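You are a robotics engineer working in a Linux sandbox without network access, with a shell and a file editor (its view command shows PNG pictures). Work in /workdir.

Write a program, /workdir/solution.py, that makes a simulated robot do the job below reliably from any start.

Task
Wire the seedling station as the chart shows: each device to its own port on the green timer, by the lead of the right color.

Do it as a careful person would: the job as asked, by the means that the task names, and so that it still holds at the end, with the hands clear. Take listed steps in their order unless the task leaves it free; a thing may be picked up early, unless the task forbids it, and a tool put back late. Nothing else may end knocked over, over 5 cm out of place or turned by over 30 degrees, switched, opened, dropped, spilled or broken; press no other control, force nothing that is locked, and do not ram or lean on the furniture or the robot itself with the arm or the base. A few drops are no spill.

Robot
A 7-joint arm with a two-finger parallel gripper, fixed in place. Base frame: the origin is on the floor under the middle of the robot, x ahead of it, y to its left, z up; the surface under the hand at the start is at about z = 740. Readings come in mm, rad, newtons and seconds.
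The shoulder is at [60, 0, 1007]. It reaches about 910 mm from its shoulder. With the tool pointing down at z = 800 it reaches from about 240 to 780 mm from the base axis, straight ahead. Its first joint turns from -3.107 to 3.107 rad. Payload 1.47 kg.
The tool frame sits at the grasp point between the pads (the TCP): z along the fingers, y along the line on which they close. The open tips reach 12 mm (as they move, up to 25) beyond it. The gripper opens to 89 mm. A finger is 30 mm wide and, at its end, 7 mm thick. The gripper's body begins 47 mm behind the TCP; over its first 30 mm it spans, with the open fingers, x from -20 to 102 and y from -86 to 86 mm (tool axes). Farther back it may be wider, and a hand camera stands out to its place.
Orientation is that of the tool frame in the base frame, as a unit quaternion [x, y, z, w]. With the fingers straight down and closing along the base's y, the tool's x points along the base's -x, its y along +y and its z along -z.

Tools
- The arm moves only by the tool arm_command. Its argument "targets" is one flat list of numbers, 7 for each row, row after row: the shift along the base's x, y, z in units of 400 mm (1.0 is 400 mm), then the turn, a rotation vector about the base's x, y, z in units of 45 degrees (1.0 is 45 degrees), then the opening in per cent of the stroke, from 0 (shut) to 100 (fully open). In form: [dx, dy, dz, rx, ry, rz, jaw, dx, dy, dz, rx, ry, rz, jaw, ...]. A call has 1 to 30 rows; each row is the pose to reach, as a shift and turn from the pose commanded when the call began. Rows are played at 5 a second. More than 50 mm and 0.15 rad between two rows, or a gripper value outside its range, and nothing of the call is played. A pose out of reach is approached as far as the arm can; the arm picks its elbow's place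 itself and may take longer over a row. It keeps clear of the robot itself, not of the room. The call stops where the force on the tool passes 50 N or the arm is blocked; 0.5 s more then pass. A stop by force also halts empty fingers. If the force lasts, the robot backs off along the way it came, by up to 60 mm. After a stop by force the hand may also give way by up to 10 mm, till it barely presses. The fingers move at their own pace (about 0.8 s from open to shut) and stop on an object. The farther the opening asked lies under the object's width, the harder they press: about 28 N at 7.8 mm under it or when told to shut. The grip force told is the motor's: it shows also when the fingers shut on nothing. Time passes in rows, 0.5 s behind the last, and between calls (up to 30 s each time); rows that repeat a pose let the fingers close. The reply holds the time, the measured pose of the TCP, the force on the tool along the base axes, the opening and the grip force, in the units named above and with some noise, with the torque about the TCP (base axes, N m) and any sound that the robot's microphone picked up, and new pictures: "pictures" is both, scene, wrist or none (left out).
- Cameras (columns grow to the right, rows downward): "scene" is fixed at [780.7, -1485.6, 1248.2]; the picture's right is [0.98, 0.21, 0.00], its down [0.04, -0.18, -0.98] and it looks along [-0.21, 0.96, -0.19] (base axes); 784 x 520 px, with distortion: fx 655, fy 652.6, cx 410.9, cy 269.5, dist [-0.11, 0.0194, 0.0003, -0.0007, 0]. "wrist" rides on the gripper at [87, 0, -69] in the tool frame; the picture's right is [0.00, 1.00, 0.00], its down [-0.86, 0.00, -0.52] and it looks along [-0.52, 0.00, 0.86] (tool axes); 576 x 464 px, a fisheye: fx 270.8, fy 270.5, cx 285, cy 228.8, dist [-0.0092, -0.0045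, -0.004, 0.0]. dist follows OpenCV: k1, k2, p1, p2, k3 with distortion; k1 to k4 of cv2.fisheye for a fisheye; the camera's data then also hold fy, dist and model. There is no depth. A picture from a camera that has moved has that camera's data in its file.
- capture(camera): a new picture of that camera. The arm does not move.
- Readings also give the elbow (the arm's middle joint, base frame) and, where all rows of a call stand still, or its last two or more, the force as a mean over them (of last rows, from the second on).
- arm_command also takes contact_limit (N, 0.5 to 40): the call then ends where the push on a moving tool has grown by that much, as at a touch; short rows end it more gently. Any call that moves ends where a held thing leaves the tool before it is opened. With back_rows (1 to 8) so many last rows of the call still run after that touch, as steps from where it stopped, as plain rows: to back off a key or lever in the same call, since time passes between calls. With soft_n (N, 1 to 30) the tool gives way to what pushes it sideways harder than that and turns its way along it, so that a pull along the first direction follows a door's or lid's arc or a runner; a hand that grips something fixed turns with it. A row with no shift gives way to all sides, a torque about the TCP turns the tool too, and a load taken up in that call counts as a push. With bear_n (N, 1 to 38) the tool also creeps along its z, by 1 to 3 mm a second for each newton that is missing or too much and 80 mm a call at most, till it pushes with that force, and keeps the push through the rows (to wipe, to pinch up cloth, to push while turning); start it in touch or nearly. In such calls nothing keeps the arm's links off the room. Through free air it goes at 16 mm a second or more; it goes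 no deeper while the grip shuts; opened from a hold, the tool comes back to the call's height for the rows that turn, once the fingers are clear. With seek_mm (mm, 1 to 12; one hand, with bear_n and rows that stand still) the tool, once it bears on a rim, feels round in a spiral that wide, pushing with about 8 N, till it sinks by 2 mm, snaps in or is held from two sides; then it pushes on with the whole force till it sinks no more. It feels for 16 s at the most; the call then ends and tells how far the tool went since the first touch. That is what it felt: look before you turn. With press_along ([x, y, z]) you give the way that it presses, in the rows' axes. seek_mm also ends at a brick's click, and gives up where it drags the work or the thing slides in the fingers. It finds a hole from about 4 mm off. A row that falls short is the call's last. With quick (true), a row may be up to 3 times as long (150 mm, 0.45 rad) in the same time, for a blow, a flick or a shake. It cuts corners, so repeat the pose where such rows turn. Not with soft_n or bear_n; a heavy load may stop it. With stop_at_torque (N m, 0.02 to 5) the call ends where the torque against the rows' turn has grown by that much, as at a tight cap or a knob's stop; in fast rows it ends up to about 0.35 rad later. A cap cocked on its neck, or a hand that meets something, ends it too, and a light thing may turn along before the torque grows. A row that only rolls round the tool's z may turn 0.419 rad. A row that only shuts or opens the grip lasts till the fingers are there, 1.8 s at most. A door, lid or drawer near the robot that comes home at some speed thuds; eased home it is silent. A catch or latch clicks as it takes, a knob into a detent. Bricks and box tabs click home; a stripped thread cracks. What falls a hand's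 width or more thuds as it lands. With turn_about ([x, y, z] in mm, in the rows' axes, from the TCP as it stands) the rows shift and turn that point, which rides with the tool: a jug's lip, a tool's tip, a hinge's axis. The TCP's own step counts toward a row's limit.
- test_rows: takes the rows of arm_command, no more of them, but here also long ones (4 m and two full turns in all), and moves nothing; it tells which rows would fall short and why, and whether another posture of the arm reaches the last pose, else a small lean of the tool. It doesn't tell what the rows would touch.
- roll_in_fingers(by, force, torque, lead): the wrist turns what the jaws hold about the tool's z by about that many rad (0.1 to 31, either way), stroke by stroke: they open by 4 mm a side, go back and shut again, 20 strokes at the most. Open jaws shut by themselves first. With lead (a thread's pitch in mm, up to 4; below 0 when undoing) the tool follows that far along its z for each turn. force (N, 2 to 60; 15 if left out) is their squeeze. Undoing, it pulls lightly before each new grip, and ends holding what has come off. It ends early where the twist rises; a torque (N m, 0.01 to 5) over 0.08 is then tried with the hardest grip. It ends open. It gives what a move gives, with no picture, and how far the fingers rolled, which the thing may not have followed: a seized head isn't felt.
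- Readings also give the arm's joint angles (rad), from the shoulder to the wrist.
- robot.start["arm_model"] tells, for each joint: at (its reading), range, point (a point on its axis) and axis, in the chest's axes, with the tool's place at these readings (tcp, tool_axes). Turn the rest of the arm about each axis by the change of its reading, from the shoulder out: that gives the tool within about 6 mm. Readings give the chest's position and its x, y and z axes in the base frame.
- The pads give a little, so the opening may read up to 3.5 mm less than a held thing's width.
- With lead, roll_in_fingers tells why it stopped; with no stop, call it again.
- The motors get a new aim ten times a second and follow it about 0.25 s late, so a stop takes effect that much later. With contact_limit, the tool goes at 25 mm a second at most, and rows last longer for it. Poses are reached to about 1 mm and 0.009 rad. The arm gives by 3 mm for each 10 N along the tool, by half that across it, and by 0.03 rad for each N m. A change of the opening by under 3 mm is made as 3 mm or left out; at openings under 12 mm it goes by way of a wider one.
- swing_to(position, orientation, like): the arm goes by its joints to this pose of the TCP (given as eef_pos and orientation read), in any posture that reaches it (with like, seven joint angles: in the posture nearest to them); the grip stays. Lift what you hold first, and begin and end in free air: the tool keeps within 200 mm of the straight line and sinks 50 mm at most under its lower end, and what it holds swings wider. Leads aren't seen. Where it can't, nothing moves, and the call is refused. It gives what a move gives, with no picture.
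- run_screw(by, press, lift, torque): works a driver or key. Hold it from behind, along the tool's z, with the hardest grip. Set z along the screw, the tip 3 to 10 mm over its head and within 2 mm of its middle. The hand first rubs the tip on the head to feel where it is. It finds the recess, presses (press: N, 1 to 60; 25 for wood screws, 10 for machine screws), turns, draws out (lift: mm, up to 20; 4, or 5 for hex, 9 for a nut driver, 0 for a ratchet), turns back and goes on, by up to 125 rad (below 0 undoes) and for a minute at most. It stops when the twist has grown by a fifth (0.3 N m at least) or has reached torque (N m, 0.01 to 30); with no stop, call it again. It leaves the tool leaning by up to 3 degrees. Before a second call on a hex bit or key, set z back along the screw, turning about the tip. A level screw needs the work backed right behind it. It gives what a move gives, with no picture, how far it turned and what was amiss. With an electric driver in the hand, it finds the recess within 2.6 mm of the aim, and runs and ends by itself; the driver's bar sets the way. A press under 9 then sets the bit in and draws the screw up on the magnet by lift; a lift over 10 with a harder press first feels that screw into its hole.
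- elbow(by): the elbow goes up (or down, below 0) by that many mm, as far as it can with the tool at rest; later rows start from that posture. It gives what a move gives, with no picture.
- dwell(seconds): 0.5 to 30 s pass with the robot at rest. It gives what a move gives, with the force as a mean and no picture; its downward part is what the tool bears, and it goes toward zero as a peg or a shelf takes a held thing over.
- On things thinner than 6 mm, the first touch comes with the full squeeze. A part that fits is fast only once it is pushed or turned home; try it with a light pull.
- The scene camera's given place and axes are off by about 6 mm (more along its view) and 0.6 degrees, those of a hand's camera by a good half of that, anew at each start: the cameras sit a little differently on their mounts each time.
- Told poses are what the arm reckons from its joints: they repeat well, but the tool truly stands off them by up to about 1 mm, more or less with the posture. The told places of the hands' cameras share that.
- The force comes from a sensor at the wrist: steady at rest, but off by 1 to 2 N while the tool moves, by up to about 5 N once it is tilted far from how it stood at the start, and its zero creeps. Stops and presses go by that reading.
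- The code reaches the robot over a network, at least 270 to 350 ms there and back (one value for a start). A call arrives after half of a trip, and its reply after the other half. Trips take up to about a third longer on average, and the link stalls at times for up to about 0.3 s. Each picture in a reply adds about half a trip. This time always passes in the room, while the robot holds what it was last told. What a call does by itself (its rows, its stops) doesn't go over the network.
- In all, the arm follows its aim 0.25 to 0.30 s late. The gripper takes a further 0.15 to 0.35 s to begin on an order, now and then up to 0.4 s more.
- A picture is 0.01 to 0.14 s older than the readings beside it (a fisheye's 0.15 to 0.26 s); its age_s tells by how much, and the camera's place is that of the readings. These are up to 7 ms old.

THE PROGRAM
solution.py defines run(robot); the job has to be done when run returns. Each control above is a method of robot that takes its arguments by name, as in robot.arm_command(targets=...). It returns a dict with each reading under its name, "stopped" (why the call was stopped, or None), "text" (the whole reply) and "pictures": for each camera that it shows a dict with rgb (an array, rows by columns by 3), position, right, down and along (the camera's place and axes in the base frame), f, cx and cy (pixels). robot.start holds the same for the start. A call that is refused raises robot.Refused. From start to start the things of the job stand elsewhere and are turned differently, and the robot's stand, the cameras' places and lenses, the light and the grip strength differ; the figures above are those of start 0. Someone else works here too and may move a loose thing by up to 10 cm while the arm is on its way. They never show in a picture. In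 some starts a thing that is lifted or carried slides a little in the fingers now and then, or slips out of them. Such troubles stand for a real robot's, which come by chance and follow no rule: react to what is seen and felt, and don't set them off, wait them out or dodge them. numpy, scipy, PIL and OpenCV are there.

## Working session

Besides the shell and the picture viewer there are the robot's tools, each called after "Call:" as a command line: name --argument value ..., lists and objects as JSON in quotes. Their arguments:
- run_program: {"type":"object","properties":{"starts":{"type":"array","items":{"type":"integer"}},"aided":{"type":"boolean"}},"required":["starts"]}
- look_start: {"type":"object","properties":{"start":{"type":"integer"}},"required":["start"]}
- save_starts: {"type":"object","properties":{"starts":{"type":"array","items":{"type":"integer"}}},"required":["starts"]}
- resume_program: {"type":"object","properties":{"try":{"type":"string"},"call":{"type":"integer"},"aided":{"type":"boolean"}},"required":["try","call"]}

Start 0 reads:
t: 0.0
eef_pos: [206.9, 304.7, 1075.5]
orientation: [0.0, 1.0, 0.0, 0.0]
force: [0.0, 0.0, 0.0]
torque: [0.0, 0.0, 0.0]
opening: 88.9
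finger_force: 0.0
joint angles: [1.117, -0.476, 0.003, 2.182, 0.002, 1.436, -2.023]
elbow: [21.1, -78.9, 1291.1]
chest position: [0.0, 0.0, 1007.0]
chest axes: [[1.0, 0.0004, 0.0], [-0.0004, 1.0, 0.0], [0.0, 0.0, 1.0]]
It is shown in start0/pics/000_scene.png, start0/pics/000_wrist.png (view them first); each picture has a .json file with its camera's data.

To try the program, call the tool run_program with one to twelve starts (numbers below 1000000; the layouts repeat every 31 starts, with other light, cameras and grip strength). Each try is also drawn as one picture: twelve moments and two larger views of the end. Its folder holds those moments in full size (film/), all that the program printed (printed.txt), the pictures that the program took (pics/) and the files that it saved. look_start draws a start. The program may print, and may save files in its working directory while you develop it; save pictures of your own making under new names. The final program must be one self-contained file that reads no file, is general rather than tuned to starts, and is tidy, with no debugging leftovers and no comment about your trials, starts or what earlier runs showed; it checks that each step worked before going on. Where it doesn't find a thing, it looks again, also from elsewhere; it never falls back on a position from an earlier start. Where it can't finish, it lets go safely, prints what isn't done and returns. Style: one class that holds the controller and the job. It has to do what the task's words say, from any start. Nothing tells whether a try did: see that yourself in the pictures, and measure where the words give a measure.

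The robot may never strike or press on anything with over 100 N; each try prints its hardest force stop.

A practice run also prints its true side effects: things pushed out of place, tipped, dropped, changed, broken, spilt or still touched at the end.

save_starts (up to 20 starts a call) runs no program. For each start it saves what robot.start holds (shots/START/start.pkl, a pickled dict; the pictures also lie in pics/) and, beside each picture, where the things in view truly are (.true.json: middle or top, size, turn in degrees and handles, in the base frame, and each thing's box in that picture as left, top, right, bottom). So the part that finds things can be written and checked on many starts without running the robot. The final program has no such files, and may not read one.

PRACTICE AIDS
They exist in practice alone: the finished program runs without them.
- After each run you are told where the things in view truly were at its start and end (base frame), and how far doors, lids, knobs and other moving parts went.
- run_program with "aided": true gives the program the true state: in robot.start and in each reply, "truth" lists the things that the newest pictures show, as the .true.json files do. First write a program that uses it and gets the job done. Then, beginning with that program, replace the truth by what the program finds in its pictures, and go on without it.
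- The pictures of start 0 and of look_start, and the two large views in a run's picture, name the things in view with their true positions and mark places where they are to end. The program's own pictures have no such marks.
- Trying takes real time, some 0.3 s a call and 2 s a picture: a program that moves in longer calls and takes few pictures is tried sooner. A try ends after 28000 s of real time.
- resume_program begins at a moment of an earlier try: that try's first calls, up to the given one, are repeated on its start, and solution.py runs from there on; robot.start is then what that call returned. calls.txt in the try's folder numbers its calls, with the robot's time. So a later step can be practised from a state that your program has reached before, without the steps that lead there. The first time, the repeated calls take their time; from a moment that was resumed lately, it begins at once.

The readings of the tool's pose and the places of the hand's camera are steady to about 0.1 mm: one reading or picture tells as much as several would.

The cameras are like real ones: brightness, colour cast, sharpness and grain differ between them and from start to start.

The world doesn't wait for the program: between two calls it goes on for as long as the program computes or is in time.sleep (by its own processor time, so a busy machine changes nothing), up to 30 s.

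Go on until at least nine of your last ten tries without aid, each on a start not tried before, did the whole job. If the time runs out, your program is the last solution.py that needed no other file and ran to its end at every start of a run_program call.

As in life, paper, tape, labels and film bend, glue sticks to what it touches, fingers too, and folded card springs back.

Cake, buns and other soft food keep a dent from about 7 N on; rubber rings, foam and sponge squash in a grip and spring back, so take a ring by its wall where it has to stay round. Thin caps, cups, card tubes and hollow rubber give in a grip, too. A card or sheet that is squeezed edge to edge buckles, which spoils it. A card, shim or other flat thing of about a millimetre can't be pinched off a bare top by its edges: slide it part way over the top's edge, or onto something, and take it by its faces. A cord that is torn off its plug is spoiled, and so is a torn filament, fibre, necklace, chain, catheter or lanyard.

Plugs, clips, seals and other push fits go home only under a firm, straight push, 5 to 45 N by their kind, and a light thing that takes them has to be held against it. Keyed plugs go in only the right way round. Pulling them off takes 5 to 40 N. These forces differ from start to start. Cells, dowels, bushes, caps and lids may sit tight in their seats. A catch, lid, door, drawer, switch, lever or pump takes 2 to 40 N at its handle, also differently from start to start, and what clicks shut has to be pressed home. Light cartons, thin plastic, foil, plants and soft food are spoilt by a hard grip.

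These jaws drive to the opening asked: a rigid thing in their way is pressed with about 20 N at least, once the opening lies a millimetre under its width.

```bash
cd /workdir; ls -laR . | head -50; cat start0/pics/*.json; nproc; free -g; python3 -c "import cv2, scipy, numpy; print(cv2.__version__, scipy.__version__, numpy.__version__)"; pip list 2>/dev/null
```

```text
.:
total 16
drwxr-xr-x  4 agent agent 4096 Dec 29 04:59 .
drwxr-xr-x 22 root  root  4096 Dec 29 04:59 ..
drwxr-xr-x  2 agent agent 4096 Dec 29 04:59 pics
drwxr-xr-x  3 agent agent 4096 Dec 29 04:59 start0

./pics:
total 8
drwxr-xr-x 2 agent agent 4096 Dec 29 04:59 .
drwxr-xr-x 4 agent agent 4096 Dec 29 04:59 ..

./start0:
total 12
drwxr-xr-x 3 agent agent 4096 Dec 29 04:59 .
drwxr-xr-x 4 agent agent 4096 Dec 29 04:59 ..
drwxr-xr-x 2 agent agent 4096 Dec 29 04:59 pics

./start0/pics:
total 964
drwxr-xr-x 2 agent agent   4096 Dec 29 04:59 .
drwxr-xr-x 3 agent agent   4096 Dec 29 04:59 ..
-rw-r--r-- 1 agent agent    274 Jan  1  1970 000_scene.json
-rw-r--r-- 1 agent agent 592872 Jan  1  1970 000_scene.png
-rw-r--r-- 1 agent agent    268 Jan  1  1970 000_wrist.json
-rw-r--r-- 1 agent agent 373078 Jan  1  1970 000_wrist.png
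{"position": [780.7, -1485.6, 1248.2], "right": [0.9772, 0.2124, 0.0], "down": [0.0399, -0.1837, -0.9822], "along": [-0.2086, 0.9598, -0.1879], "f": 655.0, "cx": 410.9, "cy": 269.5, "fy": 652.6, "dist": [-0.11, 0.0194, 0.0003, -0.0007, 0], "model": "radial", "age_s": 0.102}{"position": [120.4, 304.6, 1145.0], "right": [0.0011, 1.0, -0.0006], "down": [0.8564, -0.0006, 0.5164], "along": [0.5164, -0.0011, -0.8564], "f": 270.8, "cx": 285.0, "cy": 228.8, "fy": 270.5, "dist": [-0.0092, -0.0045, -0.004, 0.0], "model": "fisheye", "age_s": 0.26}2
               total        used        free      shared  buff/cache   available
Mem:               3           0           3           0           0           3
Swap:              0           0           0
4.12.0 1.16.1 2.3.5
```

View /workdir/start0/pics/000_scene.png

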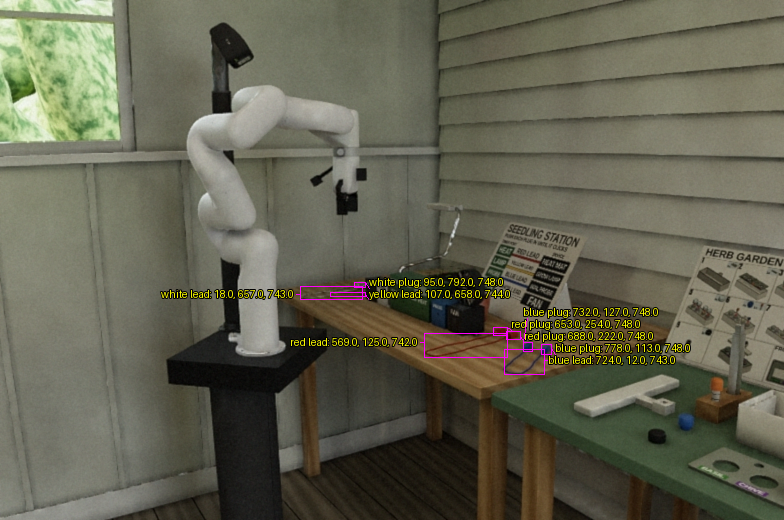

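View /workdir/start0/pics/000_wrist.png

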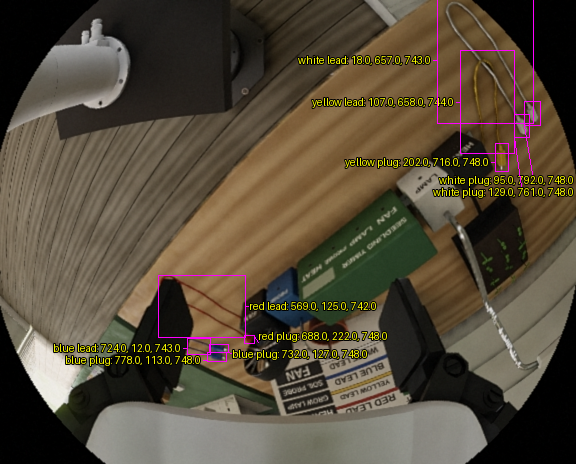

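Call:
save_starts --starts '[0,1,2,3,4,5,6,7,8,9,10,11,12,13,14,15,16,17,18,19]'

```text
shots/0: start.pkl, pics/000_scene.true.json, pics/000_wrist.true.json
shots/1: start.pkl, pics/000_scene.true.json, pics/000_wrist.true.json
shots/2: start.pkl, pics/000_scene.true.json, pics/000_wrist.true.json
shots/3: start.pkl, pics/000_scene.true.json, pics/000_wrist.true.json
shots/4: start.pkl, pics/000_scene.true.json, pics/000_wrist.true.json
shots/5: start.pkl, pics/000_scene.true.json, pics/000_wrist.true.json
shots/6: start.pkl, pics/000_scene.true.json, pics/000_wrist.true.json
shots/7: start.pkl, pics/000_scene.true.json, pics/000_wrist.true.json
shots/8: start.pkl, pics/000_scene.true.json, pics/000_wrist.true.json
shots/9: start.pkl, pics/000_scene.true.json, pics/000_wrist.true.json
shots/10: start.pkl, pics/000_scene.true.json, pics/000_wrist.true.json
shots/11: start.pkl, pics/000_scene.true.json, pics/000_wrist.true.json
shots/12: start.pkl, pics/000_scene.true.json, pics/000_wrist.true.json
shots/13: start.pkl, pics/000_scene.true.json, pics/000_wrist.true.json
shots/14: start.pkl, pics/000_scene.true.json, pics/000_wrist.true.json
shots/15: start.pkl, pics/000_scene.true.json, pics/000_wrist.true.json
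shots/16: start.pkl, pics/000_scene.true.json, pics/000_wrist.true.json
shots/17: start.pkl, pics/000_scene.true.json, pics/000_wrist.true.json
shots/18: start.pkl, pics/000_scene.true.json, pics/000_wrist.true.json
shots/19: start.pkl, pics/000_scene.true.json, pics/000_wrist.true.json
```

Call:
look_start --start 1

```text
t: 0.0
eef_pos: [86.6, 416.3, 1096.1]
orientation: [0.0, 1.0, -0.001, 0.0]
force: [0.0, 0.0, 0.0]
torque: [0.0, 0.0, 0.0]
opening: 88.8
finger_force: 0.2
joint angles: [1.496, -0.202, 0.01, 1.887, 0.002, 1.459, -1.637]
elbow: [58.9, -7.2, 1304.9]
chest position: [-0.1, 0.0, 1007.1]
chest axes: [[1.0, 0.0004, 0.0], [-0.0004, 1.0, 0.0], [0.0, 0.0, 1.0]]
pictures: runs/002_start1/pics/000_scene.png, runs/002_start1/pics/000_wrist.png
```

```bash
cd /workdir; ls -R shots/0 runs; cat shots/0/pics/000_scene.true.json; echo; cat shots/0/pics/000_wrist.true.json; python3 -c "
import pickle
d=pickle.load(open('shots/0/start.pkl','rb'))
for k,v in d.items():
    if k=='pictures':
        for c,p in v.items():
            print(c,{a:(b if a!='rgb' else b.shape) for a,b in p.items()})
    else: print(k,v)
"
```

```text
runs:
002_start1

runs/002_start1:
pics

runs/002_start1/pics:
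000_scene.json
000_scene.png
000_wrist.json
000_wrist.png

shots/0:
pics
start.pkl

shots/0/pics:
000_scene.json
000_scene.png
000_scene.true.json
000_wrist.json
000_wrist.png
000_wrist.true.json
{"time_s": 0.0, "things": [{"name": "red lead", "centre": [569.0, 125.0, 742.0], "corners": [[673.0, 205.0, 748.0], [637.0, 237.0, 748.0], [481.0, 56.0, 742.0], [510.0, 28.0, 742.0]], "top_z": 748.0, "box": [424, 333, 507, 357]}, {"name": "red plug", "centre": [653.0, 254.0, 748.0], "size": [16.0, 16.0, 52.0], "yaw": -42.0, "tilt": 90, "foot_top_z": [740.0, 756.0], "box": [493, 327, 507, 335]}, {"name": "red plug", "centre": [688.0, 222.0, 748.0], "size": [16.0, 16.0, 52.0], "yaw": -42.0, "tilt": 90, "foot_top_z": [740.0, 756.0], "box": [506, 331, 520, 339]}, {"name": "yellow lead", "centre": [107.0, 658.0, 744.0], "corners": [[181.0, 706.0, 748.0], [33.0, 656.0, 745.0], [44.0, 623.0, 747.0], [199.0, 666.0, 748.0]], "top_z": 748.0, "box": [330, 292, 365, 296]}, {"name": "yellow plug", "centre": [202.0, 716.0, 748.0], "size": [16.0, 16.0, 52.0], "yaw": -66.0, "tilt": 90, "foot_top_z": [740.0, 756.0]}, {"name": "blue lead", "centre": [724.0, 12.0, 743.0], "corners": [[771.0, 90.0, 748.0], [725.0, 104.0, 748.0], [688.0, -50.0, 742.0], [725.0, -60.0, 742.0]], "top_z": 748.0, "box": [504, 349, 544, 374]}, {"name": "blue plug", "centre": [732.0, 127.0, 748.0], "size": [16.0, 16.0, 52.0], "yaw": -16.0, "tilt": 90, "foot_top_z": [740.0, 756.0], "box": [523, 342, 532, 351]}, {"name": "blue plug", "centre": [778.0, 113.0, 748.0], "size": [16.0, 16.0, 52.0], "yaw": -16.0, "tilt": 90, "foot_top_z": [740.0, 756.0], "box": [541, 344, 551, 354]}, {"name": "white lead", "centre": [18.0, 657.0, 743.0], "corners": [[113.0, 743.0, 748.0], [80.0, 773.0, 748.0], [-62.0, 580.0, 742.0], [-37.0, 561.0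, 742.0]], "top_z": 748.0, "box": [300, 286, 362, 299]}, {"name": "white plug", "centre": [95.0, 792.0, 748.0], "size": [16.0, 16.0, 52.0], "yaw": -39.0, "tilt": 90, "foot_top_z": [740.0, 756.0], "box": [354, 282, 365, 287]}, {"name": "white plug", "centre": [129.0, 761.0, 748.0], "size": [16.0, 16.0, 52.0], "yaw": -40.0, "tilt": 90, "foot_top_z": [740.0, 756.0]}]}
{"time_s": 0.0, "things": [{"name": "red lead", "centre": [569.0, 125.0, 742.0], "corners": [[673.0, 205.0, 748.0], [637.0, 237.0, 748.0], [481.0, 56.0, 742.0], [510.0, 28.0, 742.0]], "top_z": 748.0, "box": [158, 275, 245, 337]}, {"name": "red plug", "centre": [653.0, 254.0, 748.0], "size": [16.0, 16.0, 52.0], "yaw": -42.0, "tilt": 90, "foot_top_z": [740.0, 756.0]}, {"name": "red plug", "centre": [688.0, 222.0, 748.0], "size": [16.0, 16.0, 52.0], "yaw": -42.0, "tilt": 90, "foot_top_z": [740.0, 756.0], "box": [244, 335, 254, 343]}, {"name": "yellow lead", "centre": [107.0, 658.0, 744.0], "corners": [[181.0, 706.0, 748.0], [33.0, 656.0, 745.0], [44.0, 623.0, 747.0], [199.0, 666.0, 748.0]], "top_z": 748.0, "box": [460, 50, 514, 153]}, {"name": "yellow plug", "centre": [202.0, 716.0, 748.0], "size": [16.0, 16.0, 52.0], "yaw": -66.0, "tilt": 90, "foot_top_z": [740.0, 756.0], "box": [495, 143, 508, 171]}, {"name": "blue lead", "centre": [724.0, 12.0, 743.0], "corners": [[771.0, 90.0, 748.0], [725.0, 104.0, 748.0], [688.0, -50.0, 742.0], [725.0, -60.0, 742.0]], "top_z": 748.0, "box": [187, 338, 210, 354]}, {"name": "blue plug", "centre": [732.0, 127.0, 748.0], "size": [16.0, 16.0, 52.0], "yaw": -16.0, "tilt": 90, "foot_top_z": [740.0, 756.0], "box": [209, 344, 228, 352]}, {"name": "blue plug", "centre": [778.0, 113.0, 748.0], "size": [16.0, 16.0, 52.0], "yaw": -16.0, "tilt": 90, "foot_top_z": [740.0, 756.0], "box": [207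, 352, 226, 361]}, {"name": "white lead", "centre": [18.0, 657.0, 743.0], "corners": [[113.0, 743.0, 748.0], [80.0, 773.0, 748.0], [-62.0, 580.0, 742.0], [-37.0, 561.0, 742.0]], "top_z": 748.0, "box": [437, -6, 533, 123]}, {"name": "white plug", "centre": [95.0, 792.0, 748.0], "size": [16.0, 16.0, 52.0], "yaw": -39.0, "tilt": 90, "foot_top_z": [740.0, 756.0], "box": [524, 101, 540, 125]}, {"name": "white plug", "centre": [129.0, 761.0, 748.0], "size": [16.0, 16.0, 52.0], "yaw": -40.0, "tilt": 90, "foot_top_z": [740.0, 756.0], "box": [514, 114, 529, 137]}]}stopped None
text t: 0.0
eef_pos: [206.9, 304.7, 1075.5]
orientation: [0.0, 1.0, 0.0, 0.0]
force: [0.0, 0.0, 0.0]
torque: [0.0, 0.0, 0.0]
opening: 88.9
finger_force: 0.0
joint angles: [1.117, -0.476, 0.003, 2.182, 0.002, 1.436, -2.023]
elbow: [21.1, -78.9, 1291.1]
chest position: [0.0, 0.0, 1007.0]
chest axes: [[1.0, 0.0004, 0.0], [-0.0004, 1.0, 0.0], [0.0, 0.0, 1.0]]
t 0.0
eef_pos [206.9, 304.7, 1075.5]
orientation [0.0, 1.0, 0.0, 0.0]
force [0.0, 0.0, 0.0]
torque [0.0, 0.0, 0.0]
opening 88.9
finger_force 0.0
joint angles [1.117, -0.476, 0.003, 2.182, 0.002, 1.436, -2.023]
elbow [21.1, -78.9, 1291.1]
chest position [0.0, 0.0, 1007.0]
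chest axes [[1.0, 0.0004, 0.0], [-0.0004, 1.0, 0.0], [0.0, 0.0, 1.0]]
scene {'position': array([  780.7, -1485.6,  1248.2]), 'right': array([0.9772, 0.2124, 0.    ]), 'down': array([ 0.0399, -0.1837, -0.9822]), 'along': array([-0.2086,  0.9598, -0.1879]), 'f': 655.0, 'cx': 410.9, 'cy': 269.5, 'fy': 652.6, 'dist': array([-0.11  ,  0.0194,  0.0003, -0.0007,  0.    ]), 'model': 'radial', 'age_s': 0.102, 'rgb': (520, 784, 3)}
wrist {'position': array([ 120.4,  304.6, 1145. ]), 'right': array([ 1.1e-03,  1.0e+00, -6.0e-04]), 'down': array([ 8.564e-01, -6.000e-04,  5.164e-01]), 'along': array([ 0.5164, -0.0011, -0.8564]), 'f': 270.8, 'cx': 285.0, 'cy': 228.8, 'fy': 270.5, 'dist': array([-0.0092, -0.0045, -0.004 ,  0.    ]), 'model': 'fisheye', 'age_s': 0.26, 'rgb': (464, 576, 3)}
arm_model {'at': [1.11631, -0.47595, 0.00401, 2.18149, 0.0014, 1.43571, -2.02214], 'range': [[-3.05433, 3.05433], [-2.02458, 2.05949], [-3.05433, 3.05433], [-0.05236, 3.15905], [-3.05433, 3.05433], [-1.65806, 3.10669], [-3.05433, 3.05433]], 'point': [[60.0, 0.0, 0.0], [60.0, 0.0, 0.0], [1.1, -120.6, 260.4], [21.4, -78.6, 284.5], [173.8, 236.3, 315.3], [173.8, 236.3, 315.3], [206.9, 304.7, 218.3]], 'axis': [[0.0, 0.0, 1.0], [-0.8985, 0.439, 0.0], [-0.2011, -0.4116, 0.8889], [-0.9, 0.4358, -0.0019], [0.4321, 0.8918, -0.1344], [-0.9, 0.436, -0.0004], [0.0005, 0.0, -1.0]], 'slides': [False, False, False, False, False, False, False], 'tcp': [207.0, 304.7, 68.5], 'tool_axes': [[-1.0, -0.0001, -0.0005], [-0.0001, 1.0, 0.0], [0.0005, 0.0, -1.0]]}
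```

View /workdir/runs/002_start1/pics/000_scene.png

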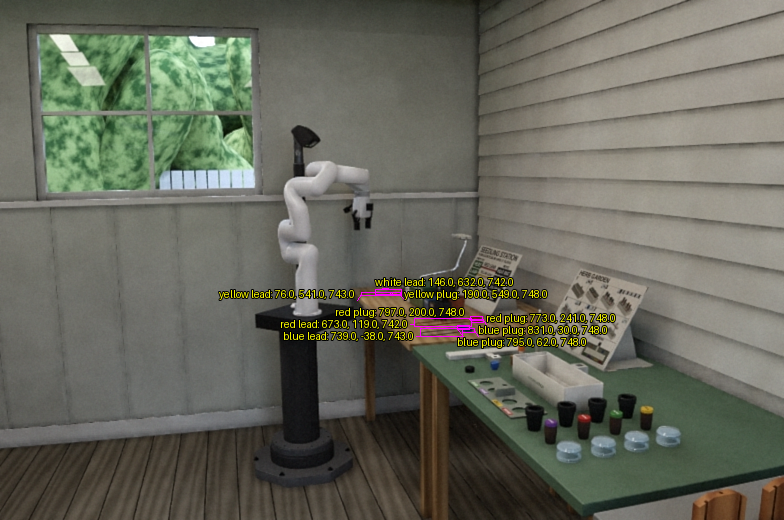

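View /workdir/runs/002_start1/pics/000_wrist.png

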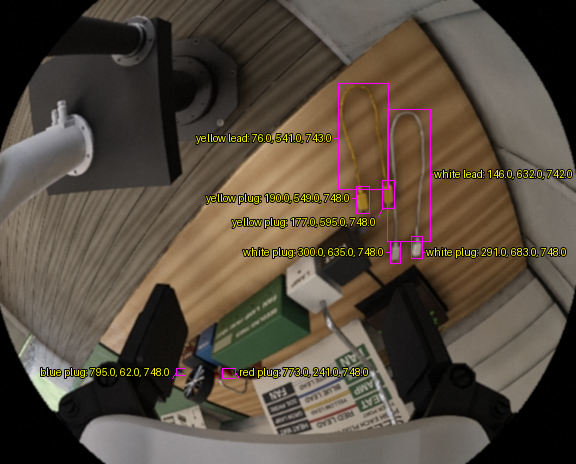

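Call:
save_starts --starts '[20,21,22,23,24,25,26,27,28,29,30]'

```text
shots/20: start.pkl, pics/000_scene.true.json, pics/000_wrist.true.json
shots/21: start.pkl, pics/000_scene.true.json, pics/000_wrist.true.json
shots/22: start.pkl, pics/000_scene.true.json, pics/000_wrist.true.json
shots/23: start.pkl, pics/000_scene.true.json, pics/000_wrist.true.json
shots/24: start.pkl, pics/000_scene.true.json, pics/000_wrist.true.json
shots/25: start.pkl, pics/000_scene.true.json, pics/000_wrist.true.json
shots/26: start.pkl, pics/000_scene.true.json, pics/000_wrist.true.json
shots/27: start.pkl, pics/000_scene.true.json, pics/000_wrist.true.json
shots/28: start.pkl, pics/000_scene.true.json, pics/000_wrist.true.json
shots/29: start.pkl, pics/000_scene.true.json, pics/000_wrist.true.json
shots/30: start.pkl, pics/000_scene.true.json, pics/000_wrist.true.json
```

```bash
cd /workdir; mkdir -p v; cat > sheet.py <<'E'
import pickle, numpy as np, cv2
for g in range(0,31,12):
    ims=[]
    for s in range(g,min(g+12,31)):
        d=pickle.load(open(f'shots/{s}/start.pkl','rb'))
        im=d['pictures']['wrist']['rgb'][:,:,::-1].copy()
        cv2.putText(im,str(s),(5,25),0,1,(0,255,255),2)
        ims.append(im)
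    while len(ims)<12: ims.append(ims[0]*0)
    cv2.imwrite(f'v/w{g}.jpg',np.vstack([np.hstack(ims[i*4:i*4+4]) for i in range(3)]))
E
python3 sheet.py
python3 - <<'E'
import pickle, json
for s in range(31):
    d=pickle.load(open(f'/workdir/shots/{s}/start.pkl','rb'))
    th={}
    for c in ('scene','wrist'):
        for t in json.load(open(f'/workdir/shots/{s}/pics/000_{c}.true.json'))['things']:
            th[(t['name'],tuple(t['centre']))]=t
    print(s,d['eef_pos'],d['orientation'],d['joint angles'],d['pictures']['scene']['position'], d['pictures']['scene']['f'],d['pictures']['wrist']['f'])
    print('    ',[(k[0].split()[0],[int(x) for x in k[1]],t['yaw']) for k,t in th.items() if 'plug' in k[0]], set(k[0] for k in th if 'plug' not in k[0] and 'lead' not in k[0]))
E
```

```text
0 [206.9, 304.7, 1075.5] [0.0, 1.0, 0.0, 0.0] [1.117, -0.476, 0.003, 2.182, 0.002, 1.436, -2.023] [  780.7 -1485.6  1248.2] 655.0 270.8
     [('red', [653, 254, 748], -42.0), ('red', [688, 222, 748], -42.0), ('yellow', [202, 716, 748], -66.0), ('blue', [732, 127, 748], -16.0), ('blue', [778, 113, 748], -16.0), ('white', [95, 792, 748], -39.0), ('white', [129, 761, 748], -40.0)] set()
1 [86.6, 416.3, 1096.1] [0.0, 1.0, -0.001, 0.0] [1.496, -0.202, 0.01, 1.887, 0.002, 1.459, -1.637] [ 1856.8 -2261.5  1372. ] 655.0 270.8
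     [('red', [773, 241, 748], -60.0), ('red', [797, 200, 748], -60.0), ('yellow', [177, 595, 748], -74.0), ('yellow', [190, 549, 748], -74.0), ('blue', [795, 62, 748], -41.0), ('blue', [831, 30, 748], -41.0), ('white', [291, 683, 748], -80.0), ('white', [300, 635, 748], -80.0)] set()
2 [234.9, -304.7, 1095.4] [0.0, 1.0, 0.0, 0.0] [-1.042, -0.424, -0.005, 2.084, -0.002, 1.482, 2.094] [-175.2  329.4 1866. ] 617.8 270.8
     [('red', [579, -301, 748], -109.0), ('yellow', [545, 265, 748], -79.0), ('yellow', [554, 218, 748], -79.0), ('blue', [546, -485, 748], -101.0), ('blue', [536, -532, 748], -101.0), ('white', [626, 317, 748], -94.0), ('white', [623, 269, 748], -94.0)] set()
3 [195.2, 400.0, 1138.7] [0.002, 1.0, 0.0, -0.002] [1.216, -0.162, 0.023, 1.723, 0.007, 1.581, -1.899] [ 1499.3 -1584.3  1223.9] 655.0 270.8
     [('red', [716, 216, 748], -73.0), ('red', [730, 170, 748], -73.0), ('yellow', [304, 669, 748], -61.0), ('yellow', [327, 627, 748], -61.0), ('blue', [767, 112, 748], -49.0), ('blue', [798, 75, 748], -49.0), ('white', [115, 672, 748], -21.0), ('white', [160, 655, 748], -21.0)] set()
4 [134.2, 420.9, 1134.5] [0.0, 1.0, 0.0, 0.0] [1.365, -0.148, 0.028, 1.721, 0.003, 1.569, -1.749] [-516.1  141.8 1503.4] 655.0 270.8
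     [('yellow', [214, 751, 748], -31.0), ('yellow', [255, 726, 748], -31.0), ('blue', [678, 97, 748], -68.0), ('blue', [695, 57, 748], -71.0), ('white', [79, 666, 748], -45.0), ('white', [113, 632, 748], -45.0)] set()
5 [64.7, 398.0, 1129.5] [0.0, 1.0, -0.001, 0.0] [1.564, -0.25, -0.003, 1.834, -0.002, 1.559, -1.581] [-166.7  427.2 2031.8] 574.7 270.8
     [('red', [752, 273, 748], -33.0), ('red', [792, 246, 748], -33.0), ('yellow', [309, 664, 748], -56.0), ('yellow', [336, 624, 748], -56.0), ('blue', [803, 61, 748], -80.0), ('blue', [811, 14, 748], -80.0), ('white', [276, 788, 748], -69.0), ('white', [293, 743, 748], -69.0)] set()
6 [433.5, 42.8, 1109.7] [-0.001, 1.0, 0.0, 0.0] [1.44, -0.696, -0.883, 1.936, -0.522, 1.677, -2.515] [ 397.8  646.9 1290.3] 327.6 270.8
     [('red', [649, 300, 748], -51.0), ('red', [679, 263, 748], -51.0), ('yellow', [163, 694, 748], -71.0), ('yellow', [179, 649, 748], -71.0), ('blue', [656, 94, 748], -19.0), ('blue', [701, 78, 748], -19.0), ('white', [34, 711, 748], -72.0), ('white', [49, 665, 748], -72.0)] set()
7 [257.4, 432.3, 1084.4] [0.0, 1.0, 0.0, 0.0] [1.138, -0.01, 0.005, 1.716, 0.0, 1.436, -2.0] [ 1185.7 -2263.   1699. ] 655.0 270.8
     [('red', [702, 177, 748], -18.0), ('red', [754, 159, 749], -16.0), ('yellow', [291, 658, 748], -41.0), ('yellow', [327, 627, 748], -41.0), ('blue', [802, 133, 748], -73.0), ('blue', [813, 84, 748], -73.0), ('white', [169, 770, 748], -46.0), ('white', [202, 735, 748], -46.0)] set()
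8 [380.9, 91.1, 1066.9] [0.0, 1.0, 0.0, 0.0] [1.189, -0.672, -0.649, 2.201, -0.387, 1.511, -2.464] [  53.6  649.  1450.2] 362.4 270.8
     [('red', [747, 276, 748], -46.0), ('red', [780, 242, 748], -46.0), ('yellow', [280, 710, 749], -69.0), ('yellow', [298, 674, 748], -64.0), ('blue', [719, 131, 748], -28.0), ('blue', [762, 109, 748], -28.0), ('white', [210, 790, 748], -22.0), ('white', [255, 774, 748], -21.0)] set()
9 [379.6, 264.6, 1119.6] [0.0, 1.0, 0.0, 0.0] [0.738, -0.201, -0.042, 1.817, -0.009, 1.525, -2.443] [  820.7 -1502.   1588.1] 655.0 270.8
     [('red', [680, 169, 750], -51.0), ('red', [712, 133, 748], -51.0), ('yellow', [270, 661, 748], -69.0), ('yellow', [287, 617, 748], -69.0), ('blue', [741, 96, 748], -74.0), ('blue', [754, 50, 748], -74.0), ('white', [126, 717, 748], -41.0), ('white', [162, 686, 748], -41.0)] set()
10 [93.4, 431.5, 1142.5] [0.0, 1.0, 0.0, 0.0] [1.456, -0.124, 0.033, 1.672, 0.005, 1.593, -1.651] [ 1172.3 -1295.1  1882. ] 655.0 270.8
     [('red', [691, 325, 748], -25.0), ('red', [735, 304, 748], -25.0), ('yellow', [217, 738, 748], -12.0), ('yellow', [264, 728, 748], -12.0), ('blue', [800, 240, 748], -69.0), ('blue', [804, 191, 748], -71.0), ('white', [97, 786, 748], -29.0), ('white', [139, 763, 748], -29.0)] set()
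11 [438.7, -52.0, 1048.7] [0.0, 1.0, 0.0, 0.001] [1.306, -0.855, -0.984, 2.086, -0.681, 1.611, -2.648] [ 1727.  -2660.3  2074. ] 655.0 270.8
     [('red', [768, 154, 748], -64.0), ('red', [789, 111, 748], -64.0), ('blue', [839, 93, 748], -48.0), ('blue', [871, 57, 748], -48.0)] set()
12 [393.1, 361.6, 1055.1] [0.0, 1.0, 0.001, 0.0] [0.82, 0.04, 0.005, 1.742, 0.0, 1.36, -2.316] [ 397.1  647.2 1450.5] 360.2 270.8
     [('red', [711, 174, 748], -16.0), ('red', [757, 161, 748], -16.0), ('yellow', [264, 651, 748], -37.0), ('yellow', [302, 623, 748], -37.0), ('blue', [735, 71, 748], -47.0), ('blue', [768, 36, 748], -47.0), ('white', [146, 722, 748], -23.0), ('white', [190, 703, 748], -23.0)] set()
13 [353.7, 159.1, 1109.5] [0.0, 1.0, 0.0, 0.0] [1.094, -0.538, -0.426, 2.075, -0.213, 1.564, -2.416] [  686.  -1510.8  1391. ] 655.0 270.8
     [('red', [629, 197, 748], -38.0), ('red', [667, 167, 748], -38.0), ('yellow', [128, 632, 748], -50.0), ('yellow', [159, 595, 748], -50.0), ('blue', [704, 88, 748], -36.0), ('blue', [743, 60, 748], -36.0), ('white', [67, 751, 748], -67.0), ('white', [86, 707, 748], -67.0)] set()
14 [161.9, 334.9, 1114.2] [-0.001, 1.0, 0.0, 0.0] [1.271, -0.417, 0.003, 2.025, 0.0, 1.534, -1.869] [ 1552.9 -1405.5  1824.3] 655.0 270.8
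     [('red', [765, 148, 748], -71.0), ('red', [781, 103, 748], -71.0), ('yellow', [282, 632, 748], -45.0), ('yellow', [316, 598, 748], -45.0), ('blue', [797, 3, 748], -39.0), ('blue', [834, -27, 748], -39.0), ('white', [175, 627, 748], -37.0), ('white', [213, 598, 748], -37.0)] set()
15 [446.8, 193.1, 1110.7] [0.0, 1.0, 0.0, 0.001] [0.977, -0.168, -0.461, 1.791, -0.075, 1.501, -2.613] [ 1697.4 -1669.7  2027.9] 655.0 270.8
     [('red', [700, 69, 748], -40.0), ('red', [737, 39, 748], -40.0), ('yellow', [330, 654, 748], -59.0), ('yellow', [355, 613, 748], -59.0), ('blue', [846, 46, 748], -34.0), ('blue', [886, 19, 748], -34.0), ('white', [179, 654, 748], -60.0), ('white', [203, 613, 748], -60.0)] set()
16 [68.2, 458.9, 1124.3] [0.0, 1.0, 0.0, 0.0] [1.527, -0.047, 0.024, 1.642, 0.002, 1.546, -1.59] [ 1330.9 -1537.6  1359.8] 655.0 270.8
     [('red', [687, 269, 748], -72.0), ('red', [702, 224, 748], -72.0), ('yellow', [207, 671, 748], -28.0), ('yellow', [249, 648, 748], -28.0), ('blue', [834, 214, 748], -84.0), ('blue', [839, 166, 748], -84.0), ('white', [174, 800, 748], -57.0), ('white', [200, 760, 748], -57.0)] set()
17 [435.7, 188.8, 1098.3] [0.0, 1.0, 0.0, 0.001] [1.295, -0.265, -0.709, 1.868, -0.175, 1.478, -2.522] [ -183.6 -2473.8  1755.8] 655.0 270.8
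     [('red', [573, -403, 748], -93.0), ('red', [571, -451, 748], -93.0), ('yellow', [576, 223, 748], -71.0), ('yellow', [592, 177, 748], -71.0), ('blue', [431, -568, 748], -121.0), ('blue', [406, -609, 748], -121.0), ('white', [472, 359, 748], -67.0), ('white', [492, 315, 748], -67.0)] set()
18 [366.3, 381.2, 1095.6] [0.0, 1.0, 0.0, 0.0] [0.836, 0.04, 0.059, 1.625, -0.002, 1.475, -2.246] [  753.4 -2762.   1473.8] 655.0 270.8
     [('red', [670, 238, 748], -49.0), ('red', [702, 202, 748], -49.0), ('yellow', [150, 621, 748], -73.0), ('yellow', [164, 575, 748], -73.0), ('blue', [716, 125, 748], -56.0), ('blue', [743, 85, 748], -56.0), ('white', [142, 793, 748], -78.0), ('white', [151, 746, 748], -78.0)] set()
19 [124.4, 417.9, 1071.6] [-0.001, 1.0, 0.0, 0.0] [1.415, -0.19, 0.002, 1.944, 0.0, 1.389, -1.724] [ 1275.3 -2302.6  1364. ] 655.0 270.8
     [('red', [817, 313, 748], -58.0), ('red', [842, 272, 748], -58.0), ('yellow', [296, 598, 748], -79.0), ('yellow', [307, 556, 748], -83.0), ('blue', [857, 105, 748], -68.0), ('blue', [875, 61, 748], -68.0), ('white', [294, 727, 748], -58.0), ('white', [318, 686, 748], -61.0)] set()
20 [255.4, -356.4, 1102.9] [0.0, 1.0, 0.0, 0.0] [-1.079, -0.237, 0.007, 1.901, 0.002, 1.478, 2.07] [ -421.9 -2567.8  2158.3] 655.0 270.8
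     [('red', [571, -319, 748], -76.0), ('red', [582, -366, 748], -76.0), ('yellow', [599, 277, 748], -119.0), ('yellow', [575, 235, 748], -120.0), ('blue', [495, -491, 748], -105.0), ('blue', [483, -538, 748], -105.0), ('white', [474, 389, 748], -78.0), ('white', [484, 342, 748], -78.0)] set()
21 [426.4, 293.0, 1047.0] [0.0, 1.0, 0.0, 0.0] [0.665, -0.037, 0.01, 1.852, 0.0, 1.326, -2.466] [ 1823.5 -1218.9  1840. ] 655.0 270.8
     [('red', [711, 237, 748], -49.0), ('red', [742, 201, 748], -49.0), ('yellow', [160, 669, 748], -35.0), ('yellow', [199, 641, 748], -35.0), ('blue', [826, 252, 748], -19.0), ('blue', [872, 236, 748], -19.0), ('white', [145, 786, 748], -18.0), ('white', [191, 771, 748], -18.0)] {'wiring chart'}
22 [333.7, 320.6, 1143.9] [0.0, 1.0, 0.0, 0.0] [0.859, -0.159, 0.005, 1.705, 0.0, 1.597, -2.278] [-1421.3 -2340.9  1893.1] 655.0 270.8
     [('red', [573, -143, 748], -100.0), ('red', [565, -190, 748], -100.0), ('yellow', [559, 426, 748], -64.0), ('yellow', [580, 383, 748], -64.0), ('blue', [466, -318, 748], -93.0), ('blue', [464, -366, 748], -93.0), ('white', [653, 530, 748], -122.0), ('white', [628, 489, 748], -122.0)] set()
23 [13.2, 456.0, 1134.6] [-0.002, 1.0, -0.001, 0.0] [1.641, -0.04, 0.031, 1.604, 0.0, 1.58, -1.473] [  924.5 -1638.9  2021.9] 655.0 270.8
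     [('red', [580, 309, 748], -44.0), ('red', [615, 276, 748], -44.0), ('yellow', [169, 701, 748], -59.0), ('yellow', [193, 660, 748], -59.0), ('blue', [734, 139, 748], -78.0), ('blue', [744, 92, 748], -78.0), ('white', [119, 784, 748], -51.0), ('white', [149, 746, 748], -51.0)] set()
24 [431.8, -205.5, 1087.8] [0.0, 1.0, 0.0, 0.0] [-0.677, -0.183, 0.154, 1.888, 0.028, 1.435, 2.613] [-1399.4 -2460.3  1514.7] 655.0 270.8
     [('red', [611, -241, 748], -100.0), ('red', [603, -288, 748], -100.0), ('yellow', [600, 420, 748], -75.0), ('yellow', [612, 374, 748], -75.0), ('blue', [678, -351, 748], -100.0), ('blue', [670, -399, 748], -100.0), ('white', [611, 525, 748], -122.0), ('white', [586, 485, 748], -122.0)] set()
25 [466.6, 259.8, 1103.3] [0.0, 1.0, 0.0, 0.0] [0.485, 0.023, 0.084, 1.623, -0.002, 1.496, -2.573] [-371.8  296.1 1947. ] 655.0 270.8
     [('red', [628, 250, 748], -50.0), ('red', [659, 213, 748], -50.0), ('yellow', [95, 545, 748], -41.0), ('yellow', [132, 514, 748], -41.0), ('blue', [638, 21, 748], -37.0), ('blue', [676, -8, 748], -37.0), ('white', [183, 792, 748], -75.0), ('white', [196, 746, 748], -75.0)] {'wiring chart'}
26 [169.1, 394.3, 1043.1] [0.0, 1.0, 0.0, 0.0] [1.297, -0.237, 0.003, 2.072, 0.0, 1.307, -1.841] [ 1239.1 -2623.8  2075.6] 655.0 270.8
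     [('red', [674, 249, 748], -15.0), ('red', [721, 236, 748], -15.0), ('yellow', [184, 707, 748], -14.0), ('yellow', [230, 695, 748], -14.0), ('blue', [685, 122, 748], -35.0), ('blue', [724, 95, 748], -35.0), ('white', [-23, 724, 748], -55.0), ('white', [4, 684, 748], -55.0)] set()
27 [403.6, -57.8, 1081.6] [-0.001, 1.0, 0.001, 0.0] [-1.625, -0.967, 0.855, 2.073, 0.689, 1.772, 2.258] [  566.7 -2118.   1896.1] 655.0 270.8
     [('red', [728, 207, 748], -52.0), ('red', [758, 169, 748], -52.0), ('yellow', [313, 677, 748], -64.0), ('yellow', [333, 634, 748], -64.0), ('blue', [790, 72, 748], -11.0), ('blue', [838, 63, 748], -11.0), ('white', [151, 736, 748], -34.0), ('white', [191, 709, 748], -34.0)] set()
28 [350.5, -104.2, 1142.6] [0.0, 1.0, -0.001, 0.0] [-1.62, -0.864, 0.679, 1.984, 0.52, 1.855, 2.166] [ -743.6 -2289.5  1835.7] 655.0 270.8
     [('red', [644, -209, 748], -96.0), ('red', [640, -256, 748], -96.0), ('yellow', [527, 453, 748], -113.0), ('yellow', [508, 409, 748], -113.0), ('blue', [651, -315, 748], -62.0), ('blue', [674, -357, 748], -62.0), ('white', [664, 536, 748], -78.0), ('white', [674, 489, 748], -78.0)] set()
29 [388.6, 309.1, 1048.1] [0.0, 1.0, 0.0, 0.0] [0.752, -0.096, 0.002, 1.915, 0.0, 1.323, -2.388] [-337.2  274.4 2023.4] 632.3 270.8
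     [('red', [658, 340, 748], -41.0), ('red', [694, 308, 748], -41.0), ('yellow', [190, 739, 748], -54.0), ('yellow', [218, 700, 748], -54.0), ('blue', [738, 196, 748], -38.0), ('blue', [776, 166, 748], -38.0), ('white', [-19, 689, 748], -33.0), ('white', [21, 662, 748], -33.0)] {'wiring chart'}
30 [379.6, 94.4, 1131.2] [-0.001, 1.0, 0.0, 0.0] [1.424, -0.716, -0.703, 1.979, -0.443, 1.731, -2.363] [ 1788.5 -3297.9  1818.7] 655.0 270.8
     [('red', [738, 191, 748], -25.0), ('red', [782, 170, 748], -25.0), ('yellow', [321, 737, 748], -51.0), ('yellow', [351, 699, 748], -51.0), ('blue', [749, 59, 748], -12.0), ('blue', [796, 48, 748], -12.0), ('white', [195, 772, 748], -75.0), ('white', [208, 726, 748], -75.0)] set()
```

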